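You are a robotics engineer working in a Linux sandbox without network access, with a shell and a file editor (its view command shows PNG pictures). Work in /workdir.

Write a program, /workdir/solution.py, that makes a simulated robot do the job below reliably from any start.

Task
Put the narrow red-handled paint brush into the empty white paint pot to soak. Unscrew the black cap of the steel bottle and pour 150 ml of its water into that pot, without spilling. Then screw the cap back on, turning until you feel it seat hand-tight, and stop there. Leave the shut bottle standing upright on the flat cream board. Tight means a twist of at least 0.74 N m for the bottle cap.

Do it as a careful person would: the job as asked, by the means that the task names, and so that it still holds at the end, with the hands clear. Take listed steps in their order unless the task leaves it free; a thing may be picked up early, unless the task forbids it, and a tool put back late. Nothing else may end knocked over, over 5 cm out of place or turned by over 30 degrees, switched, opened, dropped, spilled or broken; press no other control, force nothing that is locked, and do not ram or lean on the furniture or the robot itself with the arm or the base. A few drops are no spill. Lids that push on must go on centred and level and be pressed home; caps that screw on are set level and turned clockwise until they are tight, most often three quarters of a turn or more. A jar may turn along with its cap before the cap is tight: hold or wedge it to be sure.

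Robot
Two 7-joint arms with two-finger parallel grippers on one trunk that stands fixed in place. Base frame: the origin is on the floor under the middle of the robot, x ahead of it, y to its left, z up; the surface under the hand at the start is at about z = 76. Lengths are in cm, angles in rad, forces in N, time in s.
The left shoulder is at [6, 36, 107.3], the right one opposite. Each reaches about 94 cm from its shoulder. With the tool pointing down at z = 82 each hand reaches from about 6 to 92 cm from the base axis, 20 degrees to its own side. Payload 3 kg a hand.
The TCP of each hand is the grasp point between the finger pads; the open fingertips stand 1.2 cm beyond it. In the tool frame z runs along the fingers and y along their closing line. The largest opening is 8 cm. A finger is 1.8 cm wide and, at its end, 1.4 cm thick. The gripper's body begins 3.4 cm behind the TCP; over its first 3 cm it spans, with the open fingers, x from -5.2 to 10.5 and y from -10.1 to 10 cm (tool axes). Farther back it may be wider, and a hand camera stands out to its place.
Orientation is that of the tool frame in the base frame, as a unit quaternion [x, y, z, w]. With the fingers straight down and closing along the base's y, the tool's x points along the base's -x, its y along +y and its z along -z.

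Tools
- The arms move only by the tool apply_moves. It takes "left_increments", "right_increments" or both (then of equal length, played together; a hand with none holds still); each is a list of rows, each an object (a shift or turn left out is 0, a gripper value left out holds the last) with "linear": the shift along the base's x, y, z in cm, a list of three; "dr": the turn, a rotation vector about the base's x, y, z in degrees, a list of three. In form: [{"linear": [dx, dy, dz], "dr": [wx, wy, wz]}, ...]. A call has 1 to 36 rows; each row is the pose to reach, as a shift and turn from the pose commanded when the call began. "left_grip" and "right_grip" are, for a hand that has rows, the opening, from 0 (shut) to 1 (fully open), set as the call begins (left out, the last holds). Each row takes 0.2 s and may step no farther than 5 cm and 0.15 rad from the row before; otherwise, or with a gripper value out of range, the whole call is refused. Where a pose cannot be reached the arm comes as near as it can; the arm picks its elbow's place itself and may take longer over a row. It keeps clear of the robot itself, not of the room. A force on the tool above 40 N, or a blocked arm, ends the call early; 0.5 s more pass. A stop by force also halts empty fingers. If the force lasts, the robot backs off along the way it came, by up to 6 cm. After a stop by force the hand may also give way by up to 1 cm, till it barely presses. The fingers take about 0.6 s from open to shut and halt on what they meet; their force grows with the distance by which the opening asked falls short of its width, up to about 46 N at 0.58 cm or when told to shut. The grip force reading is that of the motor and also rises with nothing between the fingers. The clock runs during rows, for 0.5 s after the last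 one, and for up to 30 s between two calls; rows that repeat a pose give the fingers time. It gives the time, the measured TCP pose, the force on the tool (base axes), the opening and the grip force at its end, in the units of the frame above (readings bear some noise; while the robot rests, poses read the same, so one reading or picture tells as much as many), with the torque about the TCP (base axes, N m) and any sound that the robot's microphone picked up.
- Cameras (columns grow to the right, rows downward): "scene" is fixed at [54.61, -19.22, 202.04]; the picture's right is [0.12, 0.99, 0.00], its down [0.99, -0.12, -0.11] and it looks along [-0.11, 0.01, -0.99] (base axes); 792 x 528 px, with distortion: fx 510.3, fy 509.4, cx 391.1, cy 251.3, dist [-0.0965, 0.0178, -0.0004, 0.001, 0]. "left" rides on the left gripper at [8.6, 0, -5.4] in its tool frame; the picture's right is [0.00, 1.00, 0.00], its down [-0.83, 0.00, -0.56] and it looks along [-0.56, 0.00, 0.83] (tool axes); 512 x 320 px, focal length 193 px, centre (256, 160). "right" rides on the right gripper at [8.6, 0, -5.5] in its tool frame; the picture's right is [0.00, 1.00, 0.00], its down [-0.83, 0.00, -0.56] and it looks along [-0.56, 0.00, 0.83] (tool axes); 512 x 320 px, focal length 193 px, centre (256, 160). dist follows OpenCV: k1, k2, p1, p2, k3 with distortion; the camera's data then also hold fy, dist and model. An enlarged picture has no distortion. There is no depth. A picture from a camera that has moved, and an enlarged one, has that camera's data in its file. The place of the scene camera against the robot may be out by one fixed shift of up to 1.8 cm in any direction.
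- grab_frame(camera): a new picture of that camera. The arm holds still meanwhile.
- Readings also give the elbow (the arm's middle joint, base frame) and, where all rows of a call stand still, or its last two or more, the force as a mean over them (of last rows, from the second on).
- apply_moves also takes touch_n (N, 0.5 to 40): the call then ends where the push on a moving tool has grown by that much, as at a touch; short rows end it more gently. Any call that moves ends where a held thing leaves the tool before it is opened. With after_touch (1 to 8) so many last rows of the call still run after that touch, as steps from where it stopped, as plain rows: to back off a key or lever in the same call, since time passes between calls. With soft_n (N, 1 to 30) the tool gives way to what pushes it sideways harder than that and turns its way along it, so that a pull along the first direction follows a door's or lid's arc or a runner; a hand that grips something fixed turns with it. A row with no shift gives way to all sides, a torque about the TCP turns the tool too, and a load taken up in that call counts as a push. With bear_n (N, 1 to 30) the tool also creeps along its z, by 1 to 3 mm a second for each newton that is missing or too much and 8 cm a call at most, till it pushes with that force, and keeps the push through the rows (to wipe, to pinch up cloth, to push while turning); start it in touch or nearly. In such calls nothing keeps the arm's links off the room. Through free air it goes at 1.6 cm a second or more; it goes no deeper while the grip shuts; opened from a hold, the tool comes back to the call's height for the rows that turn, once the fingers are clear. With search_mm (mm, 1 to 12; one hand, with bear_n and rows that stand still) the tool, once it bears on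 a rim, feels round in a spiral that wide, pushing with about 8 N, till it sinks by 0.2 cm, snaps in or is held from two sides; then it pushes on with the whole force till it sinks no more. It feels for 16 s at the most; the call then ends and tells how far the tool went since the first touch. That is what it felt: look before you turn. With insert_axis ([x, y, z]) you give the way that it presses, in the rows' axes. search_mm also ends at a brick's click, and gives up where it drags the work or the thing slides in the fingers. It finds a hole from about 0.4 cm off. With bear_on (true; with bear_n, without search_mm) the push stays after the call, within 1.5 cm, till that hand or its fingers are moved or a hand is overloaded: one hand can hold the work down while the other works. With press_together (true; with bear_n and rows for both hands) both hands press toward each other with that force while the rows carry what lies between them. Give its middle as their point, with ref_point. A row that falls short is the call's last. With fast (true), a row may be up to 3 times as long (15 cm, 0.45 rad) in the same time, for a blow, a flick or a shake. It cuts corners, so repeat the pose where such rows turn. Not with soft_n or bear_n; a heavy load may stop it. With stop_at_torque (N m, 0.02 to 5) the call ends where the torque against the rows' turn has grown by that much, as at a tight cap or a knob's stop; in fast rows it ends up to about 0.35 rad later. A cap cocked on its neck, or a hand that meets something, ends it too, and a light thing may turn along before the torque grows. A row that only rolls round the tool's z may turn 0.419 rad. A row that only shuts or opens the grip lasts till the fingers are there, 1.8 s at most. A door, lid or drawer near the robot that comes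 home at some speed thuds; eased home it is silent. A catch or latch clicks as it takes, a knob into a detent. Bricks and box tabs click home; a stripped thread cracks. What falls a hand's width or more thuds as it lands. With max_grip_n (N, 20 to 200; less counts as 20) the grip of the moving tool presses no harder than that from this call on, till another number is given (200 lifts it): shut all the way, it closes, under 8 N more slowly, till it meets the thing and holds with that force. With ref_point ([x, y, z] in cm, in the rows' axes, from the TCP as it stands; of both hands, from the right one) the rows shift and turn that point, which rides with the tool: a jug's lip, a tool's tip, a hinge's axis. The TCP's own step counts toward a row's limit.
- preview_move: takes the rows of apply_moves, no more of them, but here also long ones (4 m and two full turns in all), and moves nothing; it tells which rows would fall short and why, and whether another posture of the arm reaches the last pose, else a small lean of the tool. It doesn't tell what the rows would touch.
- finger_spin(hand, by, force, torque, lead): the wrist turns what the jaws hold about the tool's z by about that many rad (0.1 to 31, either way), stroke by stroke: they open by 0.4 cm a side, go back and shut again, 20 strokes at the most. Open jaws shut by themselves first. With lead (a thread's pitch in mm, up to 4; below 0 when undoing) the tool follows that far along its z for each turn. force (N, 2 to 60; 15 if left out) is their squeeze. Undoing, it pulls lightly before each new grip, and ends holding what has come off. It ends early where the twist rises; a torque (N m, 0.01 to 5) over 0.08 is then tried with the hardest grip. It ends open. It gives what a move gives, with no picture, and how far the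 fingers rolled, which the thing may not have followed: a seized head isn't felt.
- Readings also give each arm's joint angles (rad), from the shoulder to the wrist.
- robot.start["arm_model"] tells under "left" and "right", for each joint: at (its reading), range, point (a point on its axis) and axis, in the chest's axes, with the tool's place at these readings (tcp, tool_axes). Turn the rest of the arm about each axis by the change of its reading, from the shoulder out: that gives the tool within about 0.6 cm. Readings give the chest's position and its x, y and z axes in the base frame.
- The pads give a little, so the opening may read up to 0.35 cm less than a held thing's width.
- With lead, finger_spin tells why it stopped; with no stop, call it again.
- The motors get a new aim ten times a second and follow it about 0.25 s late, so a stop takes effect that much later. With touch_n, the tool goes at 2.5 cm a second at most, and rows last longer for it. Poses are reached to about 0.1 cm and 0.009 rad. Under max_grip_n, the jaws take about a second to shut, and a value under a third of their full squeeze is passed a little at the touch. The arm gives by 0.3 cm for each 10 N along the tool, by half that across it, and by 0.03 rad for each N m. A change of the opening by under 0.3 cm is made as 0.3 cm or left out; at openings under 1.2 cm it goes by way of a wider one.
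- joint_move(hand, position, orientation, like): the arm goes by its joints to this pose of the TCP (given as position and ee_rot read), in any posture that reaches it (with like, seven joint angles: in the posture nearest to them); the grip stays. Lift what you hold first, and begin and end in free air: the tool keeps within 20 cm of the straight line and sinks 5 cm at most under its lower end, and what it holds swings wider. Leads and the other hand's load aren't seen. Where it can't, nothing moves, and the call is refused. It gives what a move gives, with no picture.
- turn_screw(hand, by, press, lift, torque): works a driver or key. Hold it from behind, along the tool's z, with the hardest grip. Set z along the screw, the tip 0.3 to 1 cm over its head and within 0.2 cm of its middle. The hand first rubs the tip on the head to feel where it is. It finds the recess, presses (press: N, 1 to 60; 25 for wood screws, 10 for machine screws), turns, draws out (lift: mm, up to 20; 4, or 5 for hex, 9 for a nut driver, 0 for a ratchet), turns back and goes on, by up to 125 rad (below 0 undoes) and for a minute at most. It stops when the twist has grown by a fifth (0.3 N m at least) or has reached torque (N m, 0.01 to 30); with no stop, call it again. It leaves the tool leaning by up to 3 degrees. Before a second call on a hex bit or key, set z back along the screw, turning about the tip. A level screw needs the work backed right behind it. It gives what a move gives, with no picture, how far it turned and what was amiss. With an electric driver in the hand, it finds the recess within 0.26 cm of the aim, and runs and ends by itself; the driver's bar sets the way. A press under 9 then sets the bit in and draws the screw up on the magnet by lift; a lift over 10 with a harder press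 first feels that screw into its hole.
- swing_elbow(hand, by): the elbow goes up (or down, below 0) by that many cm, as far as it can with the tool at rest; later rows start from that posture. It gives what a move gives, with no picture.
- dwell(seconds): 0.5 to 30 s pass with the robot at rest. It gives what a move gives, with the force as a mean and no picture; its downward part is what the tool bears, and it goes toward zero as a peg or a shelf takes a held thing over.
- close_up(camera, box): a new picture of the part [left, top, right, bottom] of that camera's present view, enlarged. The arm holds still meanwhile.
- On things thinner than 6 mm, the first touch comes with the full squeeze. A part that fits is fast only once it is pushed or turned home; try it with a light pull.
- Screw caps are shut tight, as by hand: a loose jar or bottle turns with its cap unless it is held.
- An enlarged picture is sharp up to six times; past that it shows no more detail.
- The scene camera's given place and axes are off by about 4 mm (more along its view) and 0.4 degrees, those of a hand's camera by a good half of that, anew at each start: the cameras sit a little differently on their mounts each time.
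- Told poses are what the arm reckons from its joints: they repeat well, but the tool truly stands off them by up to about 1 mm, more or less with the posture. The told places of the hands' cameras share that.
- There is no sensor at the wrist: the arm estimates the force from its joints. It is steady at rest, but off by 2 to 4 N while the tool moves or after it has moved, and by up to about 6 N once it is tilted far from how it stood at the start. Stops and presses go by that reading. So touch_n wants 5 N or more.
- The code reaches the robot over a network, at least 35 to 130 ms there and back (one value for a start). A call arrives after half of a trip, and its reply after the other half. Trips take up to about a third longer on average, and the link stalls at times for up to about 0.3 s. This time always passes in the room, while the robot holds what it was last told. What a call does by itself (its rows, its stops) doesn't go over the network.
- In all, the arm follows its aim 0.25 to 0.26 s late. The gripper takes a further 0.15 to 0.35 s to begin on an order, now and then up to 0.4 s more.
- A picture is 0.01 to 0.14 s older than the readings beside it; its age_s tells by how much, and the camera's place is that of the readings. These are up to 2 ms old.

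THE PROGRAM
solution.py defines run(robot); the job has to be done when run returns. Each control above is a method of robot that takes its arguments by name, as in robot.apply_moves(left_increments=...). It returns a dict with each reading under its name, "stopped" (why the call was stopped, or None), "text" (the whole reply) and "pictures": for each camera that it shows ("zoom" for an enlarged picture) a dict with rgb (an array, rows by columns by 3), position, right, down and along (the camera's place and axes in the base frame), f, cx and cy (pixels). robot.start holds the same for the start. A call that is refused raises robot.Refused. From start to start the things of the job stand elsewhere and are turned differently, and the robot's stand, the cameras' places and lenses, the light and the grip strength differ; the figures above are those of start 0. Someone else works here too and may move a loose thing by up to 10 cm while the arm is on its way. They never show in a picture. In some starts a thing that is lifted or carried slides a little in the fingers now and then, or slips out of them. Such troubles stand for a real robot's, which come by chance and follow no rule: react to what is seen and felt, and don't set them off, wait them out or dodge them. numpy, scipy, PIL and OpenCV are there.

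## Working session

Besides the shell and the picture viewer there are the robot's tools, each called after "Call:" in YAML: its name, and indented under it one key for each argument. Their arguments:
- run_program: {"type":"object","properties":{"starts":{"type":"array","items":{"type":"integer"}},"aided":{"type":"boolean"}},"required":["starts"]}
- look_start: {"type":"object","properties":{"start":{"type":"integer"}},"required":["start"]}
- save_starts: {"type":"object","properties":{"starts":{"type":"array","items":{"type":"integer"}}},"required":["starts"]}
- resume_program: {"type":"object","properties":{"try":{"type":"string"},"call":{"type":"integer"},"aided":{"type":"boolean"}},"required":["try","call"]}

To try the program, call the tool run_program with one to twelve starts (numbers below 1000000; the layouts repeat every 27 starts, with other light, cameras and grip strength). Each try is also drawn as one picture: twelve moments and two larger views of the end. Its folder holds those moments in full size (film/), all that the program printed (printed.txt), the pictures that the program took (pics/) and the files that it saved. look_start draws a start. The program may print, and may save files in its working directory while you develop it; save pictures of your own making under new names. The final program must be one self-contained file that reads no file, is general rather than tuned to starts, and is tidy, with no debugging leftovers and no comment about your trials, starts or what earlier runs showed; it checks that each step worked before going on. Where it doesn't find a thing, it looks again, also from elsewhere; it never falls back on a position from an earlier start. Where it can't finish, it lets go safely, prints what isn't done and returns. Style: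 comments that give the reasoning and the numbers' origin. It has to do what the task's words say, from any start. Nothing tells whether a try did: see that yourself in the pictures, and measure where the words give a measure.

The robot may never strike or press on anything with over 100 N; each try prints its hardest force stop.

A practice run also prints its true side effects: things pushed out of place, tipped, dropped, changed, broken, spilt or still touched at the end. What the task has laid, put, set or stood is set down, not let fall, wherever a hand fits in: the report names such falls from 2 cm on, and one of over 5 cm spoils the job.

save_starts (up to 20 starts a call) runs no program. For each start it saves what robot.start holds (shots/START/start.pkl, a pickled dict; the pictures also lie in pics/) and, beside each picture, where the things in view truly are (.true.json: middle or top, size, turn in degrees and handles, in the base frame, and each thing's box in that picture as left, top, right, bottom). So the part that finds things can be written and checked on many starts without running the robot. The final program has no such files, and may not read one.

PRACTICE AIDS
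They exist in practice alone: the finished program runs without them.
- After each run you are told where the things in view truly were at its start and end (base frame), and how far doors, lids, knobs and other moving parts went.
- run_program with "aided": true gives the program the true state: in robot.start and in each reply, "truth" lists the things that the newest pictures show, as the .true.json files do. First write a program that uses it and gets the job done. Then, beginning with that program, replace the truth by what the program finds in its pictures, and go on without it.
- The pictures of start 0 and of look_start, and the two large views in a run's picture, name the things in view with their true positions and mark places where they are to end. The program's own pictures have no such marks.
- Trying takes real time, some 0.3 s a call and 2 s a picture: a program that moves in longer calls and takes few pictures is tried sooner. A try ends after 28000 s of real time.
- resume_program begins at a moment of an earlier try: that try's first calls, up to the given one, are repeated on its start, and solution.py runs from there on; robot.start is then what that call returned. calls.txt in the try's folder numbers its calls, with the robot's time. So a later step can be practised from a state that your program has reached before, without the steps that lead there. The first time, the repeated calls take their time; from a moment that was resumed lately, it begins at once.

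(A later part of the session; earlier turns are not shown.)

```bash
cd /workdir; cat src/50_hand.py src/60_plan.py src/70_job.py
```

```text
# ------------------------------------------------------------------------------------- hands

NOTHING = np.zeros((0, 3))
# Corners of a shut finger on the tool's +y side, with a little to spare.
FINGER = np.array([[x, y, z] for x in (-1.0, 1.05)
                   for y, z in ((-0.15, 1.25), (1.55, 1.25), (-0.15, -0.9), (1.4, -3.6), (3.6, -3.6))])


class Hand:
    """Commands and readings of one arm."""

    def __init__(self, robot, name, readings):
        self.robot, self.name, self.readings = robot, name, readings
        self.arm = Arm(robot.start, name)
        self.other = None
        self.load = NOTHING                # points of what it holds, in the tool frame
        self.mount = np.zeros(3)           # error of its camera's told place, in the tool frame
        self.cloth = None                  # the cloth's tone in its camera
        self.aim = self.pose               # rows count from the pose last commanded

    def reading(self, key):
        return np.array(self.readings[f"{self.name}_{key}"], float)

    @property
    def pose(self):
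        return self.reading("position"), Rotation.from_quat(self.reading("ee_rot")).as_matrix()

    @property
    def joints(self):
        return self.reading("joint angles")

    @property
    def width(self):
        return float(self.reading("grip_width"))

    def call(self, control, **arguments):
        reply = getattr(self.robot, control)(**arguments)
        self.readings.update({key: value for key, value in reply.items() if key != "pictures"})
        return reply

    def rows(self, poses, **options):
        """Play poses as rows, 0.2 s each. Tells whether they ran to their end."""
        for first in range(0, len(poses), 36):
            chunk = poses[first:first + 36]
            place, tool = self.aim
            rows = [{"linear": (p - place).tolist(), "dr": np.degrees(turn_between(tool, r)).tolist()}
                    for p, r in chunk]
            reply = self.call("apply_moves", **{f"{self.name}_increments": rows}, **options)
            place, tool = self.aim = chunk[-1]
            # Under the loads of this job the arm gives by less than 1 cm and 0.12 rad.
            creeps = "bear_n" in options
            astray = (norm(self.pose[0] - place) > 1.0 and not creeps
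                      or norm(turn_between(self.pose[1], tool)) > 0.12)
            if reply["stopped"] or astray or creeps or "out of reach" in reply["text"]:
                self.aim = self.pose
            if reply["stopped"] or astray:
                return False
        return True

    def glide(self, *poses, step=3.0, swing=0.12, **options):
        """Go through poses on straight legs, by step and swing to the row."""
        return self.rows(between([self.aim, *poses], step, swing), **options)

    def shift(self, offset, **options):
        return self.glide((self.aim[0] + offset, self.aim[1]), **options)

    def feel(self, offset, force=6.0):
        """Creep until something is touched; tells whether it was. Stops come 0.25 s late, which
        at 0.15 cm to the row adds some 10 N. The force is only estimated, so a touch counts once
        it has come twice at the same place."""
        goal = self.aim[0] + offset, self.aim[1]
        for _ in range(4):
            start = self.pose[0]
            if self.glide(goal, step=0.15, touch_n=force):
                return False
            if norm(self.pose[0] - start) < 0.25:
                break
        return True

    def grip(self, opening):
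        """Set the opening in cm; asked for 0, the fingers squeeze what they meet at full force."""
        self.rows([self.aim] * 3, **{f"{self.name}_grip": opening / 8.0})
        return self.width

    def release(self, opening=8.0):
        self.load = NOTHING
        if abs(self.width - opening) > 0.2:
            self.grip(opening)

    def wait(self, seconds):
        self.call("dwell", seconds=float(seconds))

    def swing_to(self, joints):
        """Go straight through joint space, in pieces so short that the robot takes no other way."""
        start = self.joints
        count = int(np.ceil((np.abs(joints - start).max() - 0.02) / 0.9))
        if not count:
            return True
        postures = start + np.outer(np.arange(1, count + 1) / count, joints - start)
        for posture, place, tool in zip(postures, *self.arm.poses(postures)):
            try:
                reply = self.call("joint_move", hand=self.name, position=place.tolist(),
                                  orientation=Rotation.from_matrix(tool).as_quat().tolist(),
                                  like=posture.tolist())
            except self.robot.Refused:
                return False
            self.aim = self.pose
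            if reply["stopped"] or np.abs(self.joints - posture).max() > 0.3:
                return False
        return True

    def view(self, picture, bare=False):
        """A picture of its camera, rid of the mount's error and, unless bare, of the robot."""
        view, (place, tool) = View(picture), self.pose
        view.eye += tool @ self.mount
        if not bare:
            for side in (-1, 1):
                view.hide(place + (FINGER + [0, self.width / 2, 0]) * [1, side, 1] @ tool.T)
            view.hide(place + box_shell([-3, -10, -3.7], [1.8, 10, -3.6], 20) @ tool.T)
            view.hide(place + self.load @ tool.T)
            view.hide_balls(*self.other.bulk())
        return view if self.cloth is None else view.classify(self.cloth)

    def picture(self):
        return self.call("grab_frame", camera=self.name)["pictures"][self.name]

    def look(self, bare=False):
        return self.view(self.picture(), bare)

    def zoom(self, point, radius):
        """An enlarged picture that just holds a ball round a point; six times at the most."""
        place, tool = self.pose
        across, down, depth = (tool.T @ (point - place) - CAMERA_PLACE - self.mount) @ CAMERA_AXES
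        depth = max(depth, 1.0)
        middle = np.array([256, 160]) + 193 * np.array([across, down]) / depth
        stretch = np.hypot(1, down / depth)              # things look larger off the middle
        half = 5 * np.clip(np.ceil(193 * radius * stretch / depth / 5), 6, 32) * np.array([1.6, 1])
        middle = np.round(np.clip(middle, half, [512, 320] - half))
        box = np.round(np.concatenate([middle - half, middle + half])).astype(int).tolist()
        return self.view(self.call("close_up", camera=self.name, box=box)["pictures"]["zoom"], bare=True)

    def see_load(self):
        """An enlarged picture of what is between the fingers, and the tool's pose."""
        picture = self.call("close_up", camera=self.name, box=[128, 160, 384, 320])["pictures"]["zoom"]
        return self.view(picture, bare=True), *self.pose

    def hull(self, opening=None, load=None):
        """Points on the gripper, its fingers and its load, in the tool frame."""
        half = (self.width if opening is None else opening) / 2
        fingers = [[x, s * (half + out), z] for x in (-0.9, 0.9) for s in (-1, 1)
                   for out, z in ((1.4, 0.2), (2.2, -1.8))]
        return np.vstack([GRIPPER, fingers, self.load if load is None else load])

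    def bulk(self, joints=None, load=None):
        """Balls, as centres and radii, that cover the arm with its gripper and load."""
        joints = np.atleast_2d(self.joints if joints is None else joints)
        local = np.vstack([[[0, y, -7, 4.6] for y in (-7, -2.4, 2.4, 7)], [8.2, 0, -6.4, 3.2],
                           [[0, y, -1.2, 2.0] for y in (-4.6, 4.6)],
                           np.insert(self.load if load is None else load, 3, 0.5, axis=1)])
        places, tools = self.arm.poses(joints)
        centres = np.concatenate([self.arm.balls(joints),
                                  places[:, None] + local[:, :3] @ np.swapaxes(tools, 1, 2)], 1)
        return centres.reshape(-1, 3), np.tile(np.append(self.arm.radii, local[:, 3]), len(joints))


# ---------------------------------------------------------------------------------- planning

class World:
    """What is known of the table: the job's things as simple solids, the rest as a height map."""

    def __init__(self, shoulders):
        self.columns = [(shoulder, 9, shoulder[2]) for shoulder in shoulders]       # the arms' feet
        self.columns += [(np.array([-12.0, 0, 0]), 8, 250)]                         # the mast
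        self.poses = {}                    # (x, y, bearing) of the things that stand on the table
        self.handle = None                 # tip and end of the brush in the pot, from the pot's foot
        self.set_heights(np.full((len(GRID[0]), len(GRID[1])), CAP_TOP))

    def foot(self, thing):
        return on_table(self.poses[thing])

    def set_heights(self, heights):
        solid = GRID[2] - TABLE <= heights[..., None]
        self.room = (ndimage.distance_transform_edt(~solid) * CELL).astype(np.float32)

    def distance(self, points, skip=()):
        """From each point to the nearest thing that is not named in skip."""
        cells = (points - [axis[0] for axis in GRID]) / CELL
        room = ndimage.map_coordinates(self.room, np.moveaxis(cells, -1, 0), order=1, mode="nearest")
        for column, radius, top in self.columns:
            room = np.minimum(room, cylinder_distance(points, column, radius, top))
        for thing, radius, height in (("pot", POT_RIM, POT_HEIGHT), ("bottle", 3.5, CAP_TOP)):
            if thing in self.poses and thing not in skip:
                room = np.minimum(room, cylinder_distance(points, self.foot(thing), radius, TABLE + height))
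        if self.handle is not None:
            room = np.minimum(room, segment_distance(points - self.foot("pot"), *self.handle) - 1.3)
        return room

    def free_spots(self, radius, skip):
        """Places with so much bare cloth all round them. They lie no nearer to the table's front
        than the pot, the board or the bottle does, as the cloth hangs over that edge."""
        nearest = min(pose[0] for thing, pose in self.poses.items() if thing != "brush")
        spots = mesh(np.arange(nearest, 90, 4), np.arange(-40, 41, 4), [TABLE])
        over = spots[:, None] + np.vstack([circle(8) * radius / 2, circle(16) * radius]) + 3 * UP
        on_board = np.abs((spots - self.foot("board")) @ turn(UP, self.poses["board"][2]))[:, :2]
        return spots[(self.distance(over, skip).min(1) > 2.5) & (on_board > BOARD_HALF + radius).any(1)]


class Planner:
    """Plays motions of one hand through on the models, many alternatives at a time.

    A path is a list of poses joined by straight legs. Each gets a penalty: infinite where it is
    out of reach, or nearer than margin to an obstacle or than spare to a joint's stop; else it
    grows as these come near."""

    def __init__(self, hand, world, skip=(), hull=None, other=None, margin=1.0, spare=0.05):
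        self.hand, self.arm, self.world, self.skip = hand, hand.arm, world, skip
        self.margin, self.spare = margin, spare
        self.hull = hand.hull() if hull is None else hull
        self.other = hand.other.bulk() if other is None else other

    def clearance(self, joints):
        arm = self.arm
        places, tools = arm.poses(joints)
        points = np.concatenate([places[:, None] + self.hull @ np.swapaxes(tools, 1, 2),
                                 arm.balls(joints)], 1)
        radii = np.append(np.zeros(len(self.hull)), arm.radii + 0.5)
        fore = np.append(np.ones(len(self.hull), bool), arm.links >= 5)
        free = np.append(np.ones(len(self.hull), bool), arm.links > 1)
        room = self.world.distance(points[:, free], self.skip) - radii[free]
        own = points[:, len(self.hull):][:, arm.links == 1]
        body = norm(points[:, fore, None] - own[:, None]).min(2) - 7.5 - radii[fore]
        room = np.minimum(room.min(1), body.min(1))
        centres, sizes = self.other
        if len(sizes):
            squares = ((points ** 2).sum(2)[..., None] + (centres ** 2).sum(1) - 2 * points @ centres.T)
            gaps = np.sqrt(np.maximum(squares, 0)) - sizes - radii[:, None]
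            # The robot's own guard wants more room between the arms' links than this job has
            # between the two grippers.
            gaps[:, len(self.hull):] -= 2.0
            room = np.minimum(room, gaps.min((1, 2)))
        return room

    def follow(self, starts, paths):
        """Joints at the end of each path, and its penalty, when begun from the joints given."""
        joints = np.array(np.broadcast_to(starts, (len(paths), 7)))
        places = np.array([[p for p, _ in path] for path in paths])
        tools = np.array([[r for _, r in path] for path in paths])
        slack, room = np.full(len(paths), 9.0), np.full(len(paths), 99.0)
        place, tool = self.arm.poses(joints)
        for leg in range(places.shape[1]):
            live = np.flatnonzero((slack > self.spare) & (room > self.margin))
            if not len(live):
                break
            shift, spin = places[:, leg] - place, np.zeros((len(paths), 3))
            spin[live] = turn_between(tool[live], tools[live, leg])
            count = int(np.ceil(max(norm(shift[live]).max() / 4, norm(spin).max() / 0.22, 1e-6)))
            for t in np.arange(1, count + 1) / count:
                turned = Rotation.from_rotvec(t * spin[live]).as_matrix() @ tool[live]
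                joints[live], error = self.arm.solve((place + t * shift)[live], turned, joints[live], 3)
                near = np.where(error < 0.01, self.arm.slack(joints[live]), 0)
                slack[live] = np.minimum(slack[live], near)
                room[live] = np.minimum(room[live], self.clearance(joints[live]))
                live = live[(slack[live] > self.spare) & (room[live] > self.margin)]
                if not len(live):
                    break
            place, tool = places[:, leg], tools[:, leg]
        penalty = 4 * np.maximum(0.35 - slack, 0) + 0.4 * np.maximum(self.margin + 2.5 - room, 0)
        return joints, np.where((slack > self.spare) & (room > self.margin), penalty, np.inf)

    def enter(self, paths, costs=0.0, seeds=16, most=40):
        """Ways to go along the paths from any posture, the best first, as tuples of
        (cost, index of the path, joints at its start, joints at its end)."""
        arm, random = self.arm, np.random.default_rng(0)
        index = np.repeat(np.arange(len(paths)), seeds)
        places = np.array([path[0][0] for path in paths])[index]
        tools = np.array([path[0][1] for path in paths])[index]
        # Guesses with the elbow up and the arm turned toward the place, and the present posture.
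        joints = random.uniform([-0.5, -0.3, -0.7, 1.4, -2.2, 0.4, -3.2],
                                [0.5, 0.8, 0.7, 2.5, 2.2, 1.9, 1.7], (len(index), 7))
        joints[:, 0] -= arm.side * bearing(places - arm.shoulder) + 0.8 * joints[:, 2]
        joints[::seeds] = self.hand.joints
        near = norm(places - arm.shoulder) < 96
        if not near.any():
            return []
        joints, error = arm.solve(places[near], tools[near], joints[near], 18)
        good = (error < 0.01) & (arm.slack(joints) > self.spare)
        index, joints = index[near][good], joints[good]
        _, distinct = np.unique(np.column_stack([index, np.round(joints / 0.5)]), axis=0,
                                return_index=True)
        index, joints = index[distinct], joints[distinct]
        if not len(index):
            return []
        ends, penalty = self.follow(joints, [paths[i] for i in index])
        # Twisted upper arms sweep wide, and long ways through joint space take time.
        penalty += (np.broadcast_to(costs, len(paths))[index] + 0.25 * joints[:, 2] ** 2
                    + 0.06 * norm(joints - self.hand.joints))
        order = [k for k in np.argsort(penalty)[:most] if np.isfinite(penalty[k])]
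        return [(penalty[k], index[k], joints[k], ends[k]) for k in order]

    def route(self, goal, attempt):
        """Postures that lead to the goal on free straight legs through joint space, or None."""
        start, random = self.hand.joints, np.random.default_rng(attempt)
        ends = self.clearance(np.array([start, goal]))
        t = np.linspace(0, 1, 17)[1:-1]
        # Near its ends a way need not be freer than the ends themselves are.
        need = np.minimum(4.0, np.minimum(ends[0] - 0.3 + 8 * t, ends[1] - 0.3 + 8 * (1 - t)))

        def free(corners):
            lengths = np.cumsum([0, *norm(np.diff(corners, axis=0))])
            dense = np.linspace(0, 1, int(lengths[-1] / 0.1) + 3)[1:-1]
            way = np.array([np.interp(dense * lengths[-1], lengths, c) for c in corners.T]).T
            return (self.clearance(way) > np.interp(dense, t, need)).all()

        if not attempt and free(np.array([start, goal])):
            return [goal]
        lift = np.array([0, -0.45, 0, -0.2, 0, 0.5, 0])          # raises the hand
        for spread in np.linspace(0.1, 1.0, 250):
            vias = start + np.outer([0.15, 0.85], goal - start) + random.uniform(0, 2 * spread) * lift
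            vias += spread * (random.normal(0, 0.5, 7) + random.normal(0, 0.2, (2, 7)))
            vias = np.clip(vias, self.arm.low + 0.1, self.arm.high - 0.1)
            if free(np.vstack([start, vias, goal])):
                return [*vias, goal]
        return None

    def travel(self, goal):
        """Really go to a posture. Tells whether the arm got there."""
        for attempt in range(4):
            route = self.route(goal, attempt)
            if route is not None and all(self.hand.swing_to(posture) for posture in route):
                return True
        return False


# ------------------------------------------------------------------------ keeping an eye on it

# Lowest scores that count as found. Other things on the table fit these outlines less well.
SURE = {"pot": 0.5, "bottle": 0.5, "board": 0.58, "brush": 0.68}


class Bench:
    """The two hands, the cameras and what they have found."""

    def __init__(self, robot):
        readings = dict(robot.start)
        self.left, self.right = self.hands = [Hand(robot, name, readings) for name in ("left", "right")]
        self.left.other, self.right.other = self.right, self.left
        self.world = World([hand.arm.shoulder for hand in self.hands])
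        self.scene_cloth = None
        views = [self.scene(robot.start["pictures"]["scene"])]
        views += [hand.view(robot.start["pictures"][hand.name]) for hand in self.hands]
        tones = [view.cloth_tone() for view in views]
        views = [view.classify(tone) for view, tone in zip(views, tones) if tone is not None]
        self.edge = table_edges(views)[0] if views else 25.0

    def scene(self, picture=None):
        view = View(picture or self.left.call("grab_frame", camera="scene")["pictures"]["scene"])
        view.doubt = 1.5
        for hand in self.hands:
            view.hide_balls(*hand.bulk())
        return view if self.scene_cloth is None else view.classify(self.scene_cloth)

    def go(self, hand, poses, costs=0.0):
        """Bring a hand to the best of these poses by a free way. Tells whether it got there."""
        planner = Planner(hand, self.world)
        ways = planner.enter([[pose] for pose in poses], costs)
        return any(planner.travel(joints) for _, _, joints, _ in ways[:3])

    def park(self, hand, variant=0):
        """High up on its own side, where its camera has the table in view. From over the front
        edge, tall things show against the cloth and not against the pale floor."""
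        ahead, aside = [(4, 32), (22, 14), (12, 52)][variant % 3]
        side = hand.arm.side
        poses = [camera_pose(np.array([min(self.edge + ahead, 58) + more, side * aside - 4, 134]),
                             np.array([self.edge + 36, side * aside * 0.7 - 4, TABLE]), 0.0)
                 for more in (0, 5, 10)]
        return self.go(hand, poses, [0, 1, 2])

    def survey(self, things):
        """Find things anywhere on the table and map the rest of it, with both hands empty."""
        for variant in range(3):
            views = []
            for hand in self.hands:
                self.park(hand, variant)
            for hand in self.hands:
                picture = hand.picture()
                if hand.cloth is None:
                    error, score = camera_error(View(picture), *hand.pose)
                    hand.mount = error if score > 0.35 else hand.mount
                    hand.cloth = hand.view(picture).cloth_tone()
                views += [hand.view(picture)] if hand.cloth is not None else []
            view = self.scene()
            self.scene_cloth = view.cloth_tone() if self.scene_cloth is None else self.scene_cloth
            views += [view.classify(self.scene_cloth)] if self.scene_cloth is not None else []
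            if not views:
                continue
            self.edge, back = table_edges(views)
            found = {thing: find(thing, views, self.edge) for thing in things}
            found = {thing: pose for thing, (pose, score) in found.items() if score > SURE[thing]}
            self.world.poses.update(found)
            things = [thing for thing in things if thing not in found]
            if not variant or found:
                self.map_clutter(views, back)
            if not things:
                return
        raise GiveUp(f"cannot see the {' or the '.join(things)}")

    def map_clutter(self, views, back):
        """The job's things are cut out of the map with some room to spare, as they may be moved."""
        poses = self.world.poses
        flat = {"board": mesh([-11, 11], [-15, 15], [0, 1.2]), "brush": mesh([-12, 12], [-2, 2], [0, 1.5])}
        tall = {"pot": lathe([(POT_RIM + 1, 0), (POT_RIM + 1, POT_HEIGHT + 1)]),
                "bottle": lathe([(BOTTLE_RADIUS + 1.5, 0), (BOTTLE_RADIUS + 1.5, CAP_TOP)])}
        heights = clutter_heights(views, *[[laid(bodies[thing], poses[thing]) for thing in bodies if thing in poses]
                                           for bodies in (flat, tall)])
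        cells = mesh(GRID[0], GRID[1]).reshape(*heights.shape, 2)
        for thing, radius in (("pot", POT_RIM + 2.5), ("bottle", BOTTLE_RADIUS + 3.5)):
            if thing in poses:
                heights[norm(cells - poses[thing][:2]) < radius] = 0
        heights[GRID[0] < self.edge + 3] = 0
        heights[GRID[0] > max(back, self.edge + 65) + 3] = 99        # the wall behind the table
        self.world.set_heights(heights)

    def locate(self, thing, hand):
        """Look at a thing again, with this hand's camera and, if that won't do, with the others.
        Gives how far it is from where it was thought to be; infinite if it is not seen. It takes
        all cameras to believe that it has moved, while a poor fit shows that it is still there."""
        old, views, unsure = self.world.poses[thing], [], np.inf
        for look in (hand.look, hand.other.look, self.scene):
            views.append(look())
            pose, score = find(thing, views, self.edge, old)
            shift = shift_of(thing, old, pose)
            if score > SURE[thing] and (shift < 2.5 or len(views) == 3):
                self.world.poses[thing] = pose
                return shift
            if score > 0.7 * SURE[thing] and shift < 1.2:
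                unsure = shift
        return unsure

    def way_has_changed(self, hand, thing):
        """Whether a tall thing near the hand, other than the one it is after, has been moved."""
        near = [other for other in ("pot", "bottle") if other != thing and other in self.world.poses
                and norm((self.world.foot(other) - hand.pose[0])[:2]) < 30]
        return any(2.5 < self.locate(other, hand) < np.inf for other in near)

    def see_brush_in_pot(self):
        """Find the pot and, leaning in it, the brush. Tells whether the brush is there."""
        views = [self.left.look(), self.right.look(), self.scene()]
        pose, score = find("pot", views, self.edge, self.world.poses["pot"])
        if score > SURE["pot"]:
            self.world.poses["pot"] = pose
        ends, score = find_leaning_brush(views, self.world.foot("pot"))
        if score > 0.55:
            self.world.handle = ends - self.world.foot("pot")
        return score > 0.55

    def check_pot(self, hand):
        """Tells whether the pot with the brush is still where it was."""
        if self.locate("pot", hand) < 1.5:
            return True
        self.see_brush_in_pot()
        return False
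```

```bash
cd /workdir; cat src/72_brush.py src/74_moves.py src/76_gauge.py
```

```text
# --------------------------------------------------------------------------------- the brush

BRUSH = mesh(np.linspace(-BRUSH_HALF, BRUSH_HALF, 9), [-1.3, 1.3], [0.6])
# Grips as (place along the brush, lean of the tool toward the handle's end, camera's bearing).
# Only the last 5 cm of the handle stay outside the pot. The camera meets the table at 0.37 rad.
SOAK_GRIPS = [(-8.5, lean, camera) for lean in (0.3, 0.15, 0.0, -0.15) for camera in (0.0, np.pi)]
SHIFT_GRIPS = [(place, lean, camera) for place in (-7.0, 0.0, 3.5) for lean in (-0.3, 0.0, 0.3)
               for camera in (0.0, np.pi)]


def grip_on_brush(grip):
    """The tool's pose in the brush's frame, with the fingertips 0.3 cm above the table."""
    place, lean, camera = grip
    return np.array([place, 0, 0.75 + 0.5 * abs(lean)]), turn([0, 1, 0], -lean) @ downward(camera)


def holding_brush(middle, axes, grip):
    place, tool = grip_on_brush(grip)
    return middle + axes @ place, axes @ tool


def pick_path(pose, grip):
    place, tool = holding_brush(on_table(pose, BRUSH_LEVEL), turn(UP, pose[2]), grip)
    return [(place + height * UP, tool) for height in (11, 5, 0)]


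def soak_path(pot, side, roll, grip):
    """Straight down, already leaning toward side as it will rest: at 52 degrees with its tip
    3.6 cm off the middle, the brush ends 0.4 cm from both the floor and the rim."""
    axes = turn(UP, side + np.pi) @ turn([0, 1, 0], np.radians(52)) @ turn([1, 0, 0], roll)
    tip = pot - 3.6 * heading(side) + (POT_FLOOR + 0.6) * UP
    place, tool = holding_brush(tip - BRUSH_HALF * axes[:, 0], axes, grip)
    return [(place + offset, tool) for offset in (15 * UP, 2 * UP, 0, -7 * tool[:, 2] + 2 * UP)]


def best_per_path(ways):
    best = {}
    for way in ways:
        best.setdefault(way[1], way)
    return best


class BrushWork:
    """Stands the brush in the pot, bristles down."""

    def __init__(self, bench):
        self.bench, self.world = bench, bench.world

    def planner(self, hand):
        return Planner(hand, self.world, hull=hand.hull(5.0, NOTHING), margin=0.5)

    def picks(self, hand, pose, grips):
        paths = [pick_path(pose, grip) for grip in grips]
        return best_per_path(self.planner(hand).enter(paths, most=500))

    def soaks(self, hand, grip):
        """The handle is best left pointing away from the right arm, which will bring the bottle.
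        Rolled onto its edge, the brush can be put into a pot that is otherwise too far off."""
        pot = self.world.foot("pot")
        for rolls in ([0.0], [-0.9, -0.5, 0.5, 0.9]):
            leans = mesh(np.arange(12) * np.pi / 6, rolls)
            costs = 0.5 * np.abs(wrap(leans[:, 0] - bearing(pot - self.bench.right.arm.shoulder)))
            paths = [soak_path(pot, *lean, grip) for lean in leans]
            ways = self.planner(hand).enter(paths, costs + 2 * np.abs(leans[:, 1]), seeds=8)
            if ways:
                return [(cost, leans[index], joints) for cost, index, joints, _ in ways]
        return []

    def plan(self, pose):
        """(hand, grip, posture to begin from) to take the brush as it lies right into the pot."""
        options = []
        for hand in self.bench.hands:
            for index, (cost, _, joints, _) in self.picks(hand, pose, SOAK_GRIPS).items():
                grip = SOAK_GRIPS[index]
                options += [(cost + more, hand, grip, joints) for more, _, _ in self.soaks(hand, grip)[:1]]
        return min(options, key=lambda option: option[0])[1:] if options else None

    def pick(self, hand, grip, joints):
        """Look twice on the way down, since the brush may have been moved meanwhile."""
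        if not Planner(hand, self.world).travel(joints) or self.bench.way_has_changed(hand, "brush"):
            return False
        hand.grip(5.0)
        for stage in (1, 2):
            if self.bench.locate("brush", hand) > 2.5:
                hand.shift(6 * (stage - 1) * UP)
                return False
            path = pick_path(self.world.poses["brush"], grip)
            hand.glide((path[stage][0] + (stage - 1) * UP, path[stage][1]), step=2.0)
        hand.glide(path[2], step=0.3, touch_n=8.0)
        held = 1.0 < hand.grip(0.0) < 3.0
        if held:
            place, tool = grip_on_brush(grip)
            hand.load = (BRUSH - place) @ tool
            held = hand.glide(path[1], path[0], step=2.0) and hand.width > 1.0
        if not held:
            hand.release(5.0)
            hand.glide(path[0])
        return held

    def put_in(self, hand, grip):
        for _ in range(4):
            way = next((way for way in self.soaks(hand, grip)[:3] if hand.width > 1.0
                        and Planner(hand, self.world).travel(way[2])), None)
            if way is None or hand.width < 1.0:
                return False
            if self.bench.locate("pot", hand) > 2.0 or self.bench.way_has_changed(hand, "pot"):
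                continue
            above, near, inside, away = soak_path(self.world.foot("pot"), *way[1], grip)
            if hand.glide(above) and hand.glide(near, step=0.5, touch_n=6.0):
                hand.feel(inside[0] - near[0])
                hand.release(4.5)
                hand.glide(away, (away[0] + 8 * UP, away[1]), step=1.5)
                return True
            hand.glide(above)
        return False

    def lay_down(self, hand, grip, poses):
        """Lay the held brush at the first of these poses that it can be brought to."""
        for pose in poses:
            path = pick_path(pose, grip)
            ways = self.planner(hand).enter([path])
            if ways and Planner(hand, self.world).travel(ways[0][2]):
                hand.glide((path[2][0] + 2 * UP, path[2][1]), step=1.5)
                hand.feel(-2 * UP)
                hand.release(5.0)
                hand.glide(path[0])
                self.world.poses["brush"] = pose
                return True
        return False

    def resting_poses(self, hand):
        """Free places for the brush, those first that both this hand and the one nearest to the
        pot reach with ease."""
        spots, pot = self.world.free_spots(6.0, ()), self.world.foot("pot")
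        nearest = min(self.bench.hands, key=lambda hand: norm(hand.arm.shoulder - pot))
        effort = [np.abs(norm((spots - user.arm.shoulder)[:, :2]) - 55) for user in (hand, nearest)]
        spots = spots[np.argsort(np.max(effort, 0))[:24:2]]
        poses = [spot * FLAT + angle * UP for spot in spots for angle in np.arange(8) * np.pi / 4]
        return [pose for pose in poses if self.world.distance(laid(BRUSH + 3 * UP, pose)).min() > 3]

    def bring_nearer(self):
        """The handle's end is out of reach: take the brush wherever it can be, and lay it better."""
        old = self.world.poses["brush"]
        options = [(way[0], hand, SHIFT_GRIPS[index], way[2]) for hand in self.bench.hands
                   for index, way in self.picks(hand, old, SHIFT_GRIPS).items()]
        for _, hand, grip, joints in sorted(options, key=lambda option: option[0])[:4]:
            good = list(itertools.islice((pose for pose in self.resting_poses(hand)
                                          if self.picks(hand, pose, [grip]) and self.plan(pose)), 3))
            if good:
                if self.pick(hand, grip, joints):
                    self.lay_down(hand, grip, good + [old])
                return
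        raise GiveUp("the brush cannot be brought to the pot")

    def run(self):
        for _ in range(8):
            plan = self.plan(self.world.poses["brush"])
            if plan is None:
                self.bring_nearer()
            elif self.pick(*plan):
                hand, grip, _ = plan
                if not self.put_in(hand, grip) and hand.width > 1.0:
                    self.lay_down(hand, grip, [self.world.poses["brush"], *self.resting_poses(hand)])
            for hand in self.bench.hands:
                if len(hand.load) and hand.width > 1.0:
                    raise GiveUp("no place for the brush can be reached")
                hand.release()
                self.bench.park(hand)
            if self.bench.see_brush_in_pot():
                del self.world.poses["brush"]
                return
            self.bench.survey(["brush", "pot", "bottle"])
        raise GiveUp("the brush does not stay in the pot")


# ------------------------------------------------------------------- ways of moving the bottle

BEARINGS = np.arange(18) * np.pi / 9


def side_grip(foot, angle):
    return foot + GRIP_HEIGHT * UP - SHORT * heading(angle), sideways(angle)


def held_bottle(profile, top):
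    """Points on the held bottle in the tool frame. Its lowest 1.5 cm are left out, as these
    are meant to touch."""
    heights = np.linspace(1.5, top, 13)
    place, tool = side_grip(np.zeros(3), 0.0)
    return (lathe(zip(np.interp(heights, *profile), heights), 8) - place) @ tool


OPEN_BOTTLE = held_bottle(BOTTLE_PROFILE, MOUTH)
SHUT_BOTTLE = held_bottle(([CAP_BAND, CAP_TOP], [BOTTLE_RADIUS, 1.0]), CAP_TOP)
HELD_CAP = (CAP[::4] - CAP_GRIP * UP) @ downward(0.0)


def approach_path(foot, angle):
    place, tool = side_grip(foot, angle)
    return [(place - back * tool[:, 2] + up * UP, tool) for back, up in ((13, 4), (7, 0), (0, 0))]


def carry_path(start, goal, height):
    """Up, over and down with the bottle upright and its foot at that height. The pose halfway
    settles which way round the hand turns."""
    top = (TABLE + GRIP_HEIGHT + height) * UP
    halfway = turn(turn_between(start[1], goal[1]), 0.5) @ start[1]
    return [(start[0] * FLAT + top, start[1]), ((start[0] + goal[0]) / 2 * FLAT + top, halfway),
            (goal[0] * FLAT + top, goal[1]), goal]


CARRY_HEIGHTS = (4.0, 11.0, 20.0)        # over the board, the hand over the pot, over everything


def cap_path(foot, angle):
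    """Down onto the cap, a little clockwise (for the last of the tightening) and half a turn back."""
    place = foot + CAP_GRIP * UP
    turned = [(place, downward(angle + share * np.pi)) for share in (0, -0.1, 0.5, 1)]
    return [(place + 9 * UP, downward(angle))] + turned


def tipped_bottle(lip, toward, hand_side, tilt):
    """The tool pose that has the bottle tipped toward a bearing, with its lip at a place."""
    axis = np.cos(tilt) * UP + np.sin(tilt) * heading(toward)
    down = np.cos(tilt) * heading(toward) - np.sin(tilt) * UP
    tool = frame(heading(toward + hand_side * np.pi / 2), axis)
    return lip - NECK_RADIUS * down - (MOUTH - GRIP_HEIGHT) * axis - SHORT * tool[:, 2], tool


def lip_height(back, tilt):
    """The least height of the lip at which bottle and gripper stay 2 cm off the pot and the bottle's
    foot 4 cm off the table."""
    for height in np.arange(POT_HEIGHT + 2, 45, 0.25):
        place, tool = tipped_bottle(np.array([-back, 0, height]), 0.0, 1, tilt)
        points = place + np.vstack([GRIPPER, OPEN_BOTTLE]) @ tool.T
        if cylinder_distance(points, np.zeros(3), POT_RIM, POT_HEIGHT).min() > 2 and points[:, 2].min() > 5.4:
            return height


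# The lip's way. Even a full bottle holds its water up to 50 degrees. While the lip is high it
# stays short of the pot's middle, as the stream curves forward. Near level the whole neck is over
# the pot, so that what runs back along it drips in too.
TILTS = np.radians([0, 25, 50, 60, 70, 80, 90, 106])
LIP_BACK = [17.0, 10.0, 3.0, 2.5, 1.5, -0.5, -0.5, -0.5]
LIP_HEIGHT = [lip_height(back, tilt) for back, tilt in zip(LIP_BACK, TILTS)]


def pour_pose(pot, toward, hand_side, tilt):
    lip = pot - np.interp(tilt, TILTS, LIP_BACK) * heading(toward) + np.interp(tilt, TILTS, LIP_HEIGHT) * UP
    return tipped_bottle(lip, toward, hand_side, tilt)


def watch_point(pot, side, reach):
    """From 26 degrees off the pot's axis the foot of half its wall shows over the near rim."""
    return pot + reach * (0.44 * heading(side) + 0.9 * UP)


def watch_pose(pot, side, roll, reach):
    """The camera is aimed so that the pot shows above the held cap, in the upper part of the picture."""
    eye = watch_point(pot, side, reach)
    along = unit(pot + 5 * UP - eye)
    down = unit(np.cross(along, np.cross(heading(side + roll) - 0.3 * UP, along)))
    return camera_pose(eye, eye + along + 0.25 * down, side + roll)


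# ------------------------------------------------------------------------ measuring the water

WANTED = 150.0            # ml
POT_TAPER = 0.09          # by which the pot's inner radius grows with height


def capacity(tilt):
    """What the bottle can hold at a tilt, in ml: its inside below the lip, in cubes of 2.5 mm."""
    points = mesh(*[np.arange(-3.125, 3.2, 0.25)] * 2, np.arange(0.4, MOUTH, 0.25))
    radius = np.interp(points[:, 2], [SHOULDER, NECK_FOOT], [BOTTLE_RADIUS, NECK_RADIUS]) - 0.2
    points = points[norm(points[:, :2]) < radius] - [BORE, 0, MOUTH]
    return (points[:, 2] * np.cos(tilt) < points[:, 0] * np.sin(tilt)).sum() * 0.25 ** 3


def pot_volume(level):
    top = POT_FLOOR_RADIUS + POT_TAPER * level
    return np.pi / 3 * level * (POT_FLOOR_RADIUS ** 2 + POT_FLOOR_RADIUS * top + top ** 2)


def far_wall(pot, eye, levels, count):
    """Points on the pot's wall opposite a camera. Below level 0 they run on over the floor."""
    ways = heading(bearing(pot - eye) + np.linspace(-1.1, 1.1, count))
    levels = np.asarray(levels)[:, None, None]
    radii = POT_FLOOR_RADIUS + levels * np.where(levels > 0, POT_TAPER, 0.7)
    return pot + radii * ways + (POT_FLOOR + np.maximum(levels, 0)) * UP


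def unhidden(points, eye, centres, radii):
    """Which points a camera sees past these balls."""
    rays = unit(points - eye)
    along = rays @ (centres - eye).T
    return (norm(centres - eye) ** 2 - along ** 2 > radii ** 2).all(-1)


def brush_balls(world):
    tip, end = world.handle + world.foot("pot")
    return np.linspace(tip, end, 20), np.full(20, 1.6)


class Gauge:
    """Reads the water in the pot with a camera that stands still.

    The far wall is unrolled into a strip, level against bearing. Water is lighter and bluer than
    the shaded wall, so the strip drops at the water line, where that of the empty pot does not."""

    STEP = 0.02
    LEVELS = np.arange(-1.0, 4.0, STEP)

    def __init__(self, hand, world):
        view = hand.zoom(world.foot("pot") + 8 * UP, 10.0)
        self.hand, (self.foot, self.score) = hand, refine_pot(view, world.foot("pot"))
        self.points = far_wall(self.foot, view.eye, self.LEVELS, 180)
        in_sight = unhidden(far_wall(self.foot, view.eye, [0.0, 2.0], 30), view.eye, *brush_balls(world))
        self.in_sight = in_sight.all(0)
        self.empty = self.strip()

    def pot_has_stayed(self):
        foot, score = refine_pot(self.hand.zoom(self.foot + 8 * UP, 10.0), self.foot)
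        LOG('stayed', foot - self.foot, score, self.score)
        return norm(foot - self.foot) < 0.5 and score > 0.4 * self.score

    def strip(self):
        view = self.hand.zoom(self.points[0].mean(0), 6.0)
        colours = np.log(view.sample(view.rgb, self.points) + 4)
        tones = colours.mean(2) + colours[..., 2] - colours[..., 0]
        tones = np.nan_to_num(tones.reshape(len(self.LEVELS), 30, 6).mean(2)[:, self.in_sight])
        return tones - np.median(tones[self.LEVELS > 3.0])             # the exposure varies

    def read(self):
        """The volume in ml; 0 while the floor is still mostly dry."""
        strip = self.strip()
        change = strip - self.empty
        if np.median(change[(self.LEVELS > -0.5) & (self.LEVELS < 0)]) < 0.2:
            return 0.0
        drops = -ndimage.gaussian_filter1d([strip, change], 4, axis=1, order=1, mode="nearest").max(0)
        # Waves bend the line by up to 4 mm. Its rough level is settled first, by all bearings.
        votes = ndimage.maximum_filter1d(np.clip(drops, 0, 0.04), 10, axis=0).mean(1)
        rough = self.LEVELS[ndimage.gaussian_filter1d(votes, 6).argmax()]
        near = np.abs(self.LEVELS - rough) < 0.4
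        levels = np.sort(self.LEVELS[near][drops[near].argmax(0)])
        quarter = len(levels) // 4
        return pot_volume(max(levels[quarter:len(levels) - quarter].mean(), 0.0))
```

```bash
cd /workdir; cat src/78_bottle.py
```

```text
# -------------------------------------------------------------------------------- the bottle

NOBODY = NOTHING, []      # the bulk of an arm that will make way
MOST_SAG = 2.0            # slid further down, the bottle brings the gripper too near to the pot


class Bottle:
    """Holds and carries the bottle. The holder has it from the side, the turner works its cap.
    While the cap is worked the bottle stands on the table, which keeps it upright."""

    def __init__(self, bench):
        self.bench, self.world = bench, bench.world
        self.holder = self.turner = None
        self.stand = None                  # the holder's pose with the bottle on the table
        self.lifted = self.moved = False
        self.sag = 0.0                     # how far the bottle has slid down in the fingers
        self.tried = []                    # hands and bearings with which taking it has failed

    # ---- planning

    def grips(self, hand, foot, most):
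        """Ways to take the bottle from the side, as (cost, bearing, first and last joints)."""
        planner = Planner(hand, self.world, skip=["bottle"], hull=hand.hull(8.0, NOTHING))
        costs = sum(np.abs(wrap(BEARINGS - angle)) < 0.5 for user, angle in self.tried if user is hand)
        ways = planner.enter([approach_path(foot, angle) for angle in BEARINGS], costs, 12, most)
        return [(cost, BEARINGS[index], first, last) for cost, index, first, last in ways]

    def carrier(self, hand, load, **options):
        return Planner(hand, self.world, skip=["bottle"], hull=hand.hull(6.5, load), **options)

    def turns(self, hand, foot, angles, holder_bulk, costs=0.0):
        planner = Planner(hand, self.world, skip=["bottle"], hull=hand.hull(8.0, NOTHING), other=holder_bulk)
        ways = planner.enter([cap_path(foot, angle) for angle in angles], costs, seeds=10)
        return [(cost, angles[index], first, last) for cost, index, first, last in ways]

    def pours(self, hand, joints, wary):
        """Ways to pour, from the bottle held in this posture, as (cost, toward, hand side, path)."""
        pot, start = self.world.foot("pot"), [part[0] for part in hand.arm.poses(joints[None])]
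        options = [(toward, side, height) for toward in BEARINGS for side in (-1, 1) for height in CARRY_HEIGHTS
                   if abs(wrap(toward + side * np.pi / 2 - bearing(start[1][:, 2]))) < 2.4]
        paths = [carry_path(start, pour_pose(pot, toward, side, 0.0), height)
                 + [pour_pose(pot, toward, side, tilt) for tilt in TILTS[1:]] for toward, side, height in options]
        planner = self.carrier(hand, OPEN_BOTTLE, other=NOBODY, **({"margin": 1.6, "spare": 0.13} if wary else {}))
        _, costs = planner.follow(joints, paths)
        costs += [0.02 * height + 0.15 * norm(turn_between(start[1], path[3][1]))
                  for (_, _, height), path in zip(options, paths)]
        return [(costs[k], *options[k][:2], paths[k]) for k in np.argsort(costs) if np.isfinite(costs[k])]

    def watches(self, hand, joints, toward, path, wary):
        """Postures from which the turner sees into the pot and is clear of the holder's whole way."""
        postures = [joints]
        for pose in path:
            postures.append(hand.arm.solve(pose[0][None], pose[1][None], postures[-1][None], 8)[0][0])
        planner = Planner(hand.other, self.world, skip=["bottle"], hull=hand.other.hull(5.0, HELD_CAP),
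                          other=hand.bulk(np.array(postures[1:]), OPEN_BOTTLE[::3]), margin=2.5 + wary)
        pot, poses, costs = self.world.foot("pot"), [], []
        in_the_way = [np.concatenate(parts) for parts in
                      zip(hand.bulk(np.array(postures[-3:]), OPEN_BOTTLE), brush_balls(self.world))]
        for side, reach in mesh(toward + np.linspace(-2.1, 2.1, 13), [34, 42]):
            eye = watch_point(pot, side, reach)
            seen = unhidden(far_wall(pot, eye, [0.0, 2.0], 20), eye, *in_the_way).all(0).mean()
            for roll in (0, np.pi / 2, np.pi, -np.pi / 2) if seen > 0.4 else ():
                poses.append(watch_pose(pot, side, roll, reach))
                # The cap is better not held right over the pot, in case it should slip.
                costs.append(3 * (1 - seen) + 0.04 * (reach - 34) + 0.1 * max(12 - norm((poses[-1][0] - pot)[:2]), 0))
        return planner.enter([[pose] for pose in poses], costs, seeds=4) if poses else []

    def plan_pour(self, hand, joints, wary=False):
        """A wary plan has so much to spare that it still holds if things stand 1 cm otherwise."""
        for cost, toward, side, path in self.pours(hand, joints, wary)[:4]:
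            watches = self.watches(hand, joints, toward, path, wary)
            if watches:
                return cost + watches[0][0], toward, side, path, [way[2] for way in watches[:3]]
        return None

    def plan_hold(self, foot, wary):
        """(holder, bearing, posture to begin from) of a grip that serves the cap and the pour."""
        for hand in (self.bench.right, self.bench.left):
            if not self.turns(hand.other, foot, BEARINGS[::3], NOBODY):
                continue
            options = []
            for cost, angle, first, last in self.grips(hand, foot, 14):
                turns = self.turns(hand.other, foot, BEARINGS[::3], hand.bulk(last, NOTHING))
                pour = turns and self.plan_pour(hand, last, wary)
                if pour:
                    options.append((cost + turns[0][0] + pour[0], hand, angle, first))
                if len(options) >= 5:
                    break
            if options:
                return min(options, key=lambda option: option[0])[1:]
        return None

    def plan_carry(self, hand, joints, foot, load, angles=None):
        """(cost, path) to stand the held bottle at a place and draw the open hand back, or None."""
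        start = [part[0] for part in hand.arm.poses(joints[None])]
        ahead = bearing(start[1][:, 2])
        angles = ahead + np.linspace(-2.8, 2.8, 17) if angles is None else angles
        options = [(angle, height) for angle in angles for height in CARRY_HEIGHTS]
        paths = [carry_path(start, side_grip(foot + UP, angle), height) for angle, height in options]
        ends, costs = self.carrier(hand, load).follow(joints, paths)
        good = np.flatnonzero(np.isfinite(costs))
        if not len(good):
            return None
        backs = [approach_path(foot, options[k][0])[::-1] for k in good]
        costs = costs[good] + self.carrier(hand, NOTHING).follow(ends[good], backs)[1]
        costs += [0.02 * options[k][1] + 0.15 * abs(wrap(options[k][0] - ahead)) for k in good]
        return (costs.min(), paths[good[costs.argmin()]]) if np.isfinite(costs.min()) else None

    def plan_move(self, feet):
        """The first of these places that the bottle can be carried to and the grip for it, or Nones."""
        grips = [(hand, grip) for hand in self.bench.hands
                 for grip in self.grips(hand, self.world.foot("bottle"), 10)]
        for foot in feet:
            plans = [self.plan_carry(hand, last, foot, SHUT_BOTTLE) for hand, (*_, last) in grips]
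            options = [(cost + plan[0], hand, angle, first)
                       for (hand, (cost, angle, first, _)), plan in zip(grips, plans) if plan]
            if options:
                return foot, min(options, key=lambda option: option[0])[1:]
        return None, None

    def plan_work(self):
        """Where to bring the bottle first (None if both hands can work on it as it stands) and the
        grip to take. The arms work best at some 58 cm from their shoulders."""
        foot, spots = self.world.foot("bottle"), self.world.free_spots(9.0, ["bottle"])
        reach = np.array([norm((spots - hand.arm.shoulder)[:, :2]) for hand in self.bench.hands])
        spots = spots[np.argsort(np.abs(reach - 58).max(0) + 0.1 * norm(spots - foot))][:30:3]
        for wary in (True, False)[self.moved:]:
            spot, grip = None, self.plan_hold(foot, wary)
            if grip is None:
                spot, grip = self.plan_move(spot for spot in spots if self.plan_hold(spot, wary))
            if grip:
                return spot, grip
        raise GiveUp("there is no place where both hands can work on the bottle")

    # ---- holding and carrying

    def shift_by_edges(self, hand):
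        """Like Bench.locate, for the bottle right in front of the open hand."""
        old = self.world.foot("bottle")
        foot, score = bottle_ahead(hand.look(bare=True), old)
        LOG('ahead', foot - old, round(score, 2), TRUE.get('steel bottle') and foot[:2] - TRUE['steel bottle']['centre'][:2])
        if score < 0.5:
            return np.inf
        self.world.poses["bottle"] = foot * FLAT
        return norm(foot - old)

    def shift_by_colour(self, hand):
        return self.bench.locate("bottle", hand)

    def take(self, hand, angle, joints):
        """Look twice on the way in, since the bottle may have been moved meanwhile. From close by
        it has little cloth behind it, so that its edges tell more than its colour."""
        hand.release()
        self.tried.append((hand, angle))
        if not Planner(hand, self.world).travel(joints) or self.bench.way_has_changed(hand, "bottle"):
            return False
        back, looks = hand.aim, [self.shift_by_colour, self.shift_by_edges]
        for stage in (1, 2):
            if next(filter(np.isfinite, (look(hand) for look in looks)), np.inf) > 2.5:
                hand.glide(back)
                return False
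            looks.reverse()
            pose = approach_path(self.world.foot("bottle"), angle)[stage]
            arrived = hand.glide(pose, step=2.0) if stage == 1 else hand.glide(pose, step=0.4, touch_n=6.0)
        if arrived and abs(hand.grip(0.0) - 2 * BOTTLE_RADIUS) < 0.5:
            hand.load = SHUT_BOTTLE
            self.holder, self.turner, self.stand = hand, hand.other, hand.aim
            self.lifted, self.sag, self.tried = False, 0.0, []
            del self.world.poses["bottle"]
            return True
        hand.release()
        hand.glide(back)
        return False

    def is_held(self):
        return self.holder is not None and abs(self.holder.width - 2 * BOTTLE_RADIUS) < 0.5

    def held_foot(self):
        place, tool = self.holder.pose
        return place + SHORT * tool[:, 2] - GRIP_HEIGHT * tool[:, 0]

    def move(self, poses, swing=0.1):
        """Poses are planned for a sound grip. The hand keeps higher by what the bottle has slid."""
        self.lifted = True
        return self.holder.glide(*[(place + self.sag * tool[:, 0], tool) for place, tool in poses],
                                 step=2.5, swing=swing)

    def see_sag(self):
        """It can only slide further. Past 8.5 cm the fingers close in on the shoulder and the neck."""
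        hand = self.holder
        if hand.width < 2 * NECK_RADIUS - 0.6:
            raise GiveUp("the bottle has left the fingers")
        sag, score = bottle_sag(hand.look(bare=True), *hand.pose, np.clip(self.sag - 1, 0, 8))
        LOG('sag', sag, round(score, 2), TRUE.get('steel bottle') and round(2.9 - self.holder.pose[1][:, 0] @ (TRUE['steel bottle']['centre'] - self.holder.pose[0]), 2))
        self.sag = 11.0 if not self.is_held() else sag if score > 0.55 else self.sag
        return self.sag

    def regrip(self):
        """Stand the bottle down right where it is, if there is room, and grip it afresh. The
        fingers stay close round it meanwhile, so that it cannot topple."""
        hand = self.holder
        low = on_table(hand.aim[0], GRIP_HEIGHT), hand.aim[1]
        planner = self.carrier(hand, hand.load, margin=0.3, spare=0.02)
        if np.isinf(planner.follow(hand.joints, [[low]])[1][0]):
            return False
        gap = hand.aim[0][2] - low[0][2] - self.sag
        if gap > 3:
            hand.shift((2 - gap) * UP, step=0.5, touch_n=8.0)
        hand.feel(low[0] - 0.5 * UP - hand.aim[0])
        LOG('regrip', hand.pose[0] - low[0])
        hand.grip(2 * BOTTLE_RADIUS + 0.8)
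        hand.glide(low, step=0.8)
        hand.grip(0.0)
        self.lifted, self.sag = False, 0.0
        return self.is_held()

    def carry(self, path, most_sag=MOST_SAG):
        """In short stretches, with a look at the grip after each, so that a bottle that has slid
        down to the table is not dragged over it. Tells whether it came along."""
        place, tool = self.holder.aim
        for pose in between([(place - self.sag * tool[:, 0], tool), *path], 12.0, 0.7):
            arrived = self.move([pose])
            for _ in range(3):
                if self.see_sag() <= MOST_SAG or not self.regrip():
                    break
                arrived = self.move([pose])
            if self.sag > most_sag or not arrived:
                return False
        return True

    def lower(self, pose):
        """Feel for the surface that is meant to be 1 cm under this pose. Tells whether it is met."""
        if self.move([(pose[0] + UP, pose[1])]):
            self.lifted = not self.holder.feel(-(3.5 + self.sag) * UP)
        return self.is_held() and not self.lifted

    def let_go(self):
        hand, foot = self.holder, self.held_foot()
        self.world.poses["bottle"], self.holder = foot * FLAT, None
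        hand.release()
        hand.glide(*approach_path(foot + 0.2 * UP, bearing(hand.aim[1][:, 2]))[1::-1], step=1.5)

    def way_to(self, feet):
        """The path that brings the held bottle to the first of these places that it can reach."""
        plans = (self.plan_carry(self.holder, self.holder.joints, foot, self.holder.load) for foot in feet)
        return next((plan[1] for plan in plans if plan), None)

    def find_again(self):
        for hand in self.bench.hands:
            self.bench.park(hand)
        if np.isinf(self.bench.locate("bottle", self.bench.right)):
            self.bench.survey(["bottle"])

    def hold(self):
        """Take hold of the bottle so that it can be opened and poured from."""
        for _ in range(8):
            self.find_again()
            self.bench.check_pot(self.bench.left)
            spot, grip = self.plan_work()
            if not self.take(*grip):
                continue
            if spot is not None:
                path = self.way_to([spot])
                self.moved = bool(path) and self.carry(path[:-1]) and self.lower(path[-1])
                self.put_back_if_lifted()
            elif self.plan_pour(self.holder, self.holder.joints):
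                return
            self.let_go()
        raise GiveUp("cannot take hold of the bottle")

    def put_back(self):
        """Stand the bottle where it stood, and grip it afresh, as it may have slid in the fingers."""
        hand, (place, tool) = self.holder, self.stand
        foot, angles = on_table(place + SHORT * tool[:, 2]), [bearing(tool[:, 2])]
        plan = self.plan_carry(hand, hand.joints, foot, hand.load, angles)
        if plan is None and self.bench.park(self.turner):
            plan = self.plan_carry(hand, hand.joints, foot, hand.load, angles)
        if not (plan and self.carry(plan[1][:-1], np.inf) and self.regrip()):
            raise GiveUp("the bottle cannot be stood on the table again")

    def put_back_if_lifted(self):
        if self.is_held() and self.lifted:
            self.put_back()

    def board_spots(self):
        """The board's middle, then places that still leave 2.5 cm of board all round the bottle."""
        return laid(mesh([0, -4, 4], [0, -8, 8], [BOARD_TOP]), self.world.poses["board"])

    def stands_on_board(self):
        """Steel hardly shows against the cream board, so it is the black cap that is looked for."""
        bench, pose = self.bench, self.world.poses["bottle"]
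        bench.locate("board", self.turner)
        views = [bench.left.look(), bench.right.look(), bench.scene()]
        scores = [fit_body(view, view.dark, CAP + BOARD_TOP * UP, pose, 1.2 + view.doubt)[1] for view in views]
        off = (on_table(pose) - self.world.foot("board")) @ turn(UP, self.world.poses["board"][2])
        LOG('on board', np.array(scores), off)
        return max(scores) > 0.4 and (np.abs(off[:2]) < BOARD_HALF - BOTTLE_RADIUS).all()

    def put_away(self):
        """The board is looked at again from right over it, where the arm no longer hides it."""
        self.bench.park(self.turner)
        self.bench.locate("board", self.turner)
        for _ in range(6):
            if self.holder is None:
                self.find_again()
                _, grip = self.plan_move(self.board_spots())
                if grip is None:
                    raise GiveUp("the board is out of reach")
                if not self.take(*grip):
                    continue
            path = self.way_to(self.board_spots())
            if path and self.carry(path[:-1]):
                if 2.0 < self.bench.locate("board", self.turner) < np.inf:
                    continue
                self.lower(path[-1])
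            self.put_back_if_lifted()
            self.let_go()
            for hand in self.bench.hands:
                self.bench.park(hand)
            if self.stands_on_board():
                return
        raise GiveUp("the bottle does not get onto the board")
```

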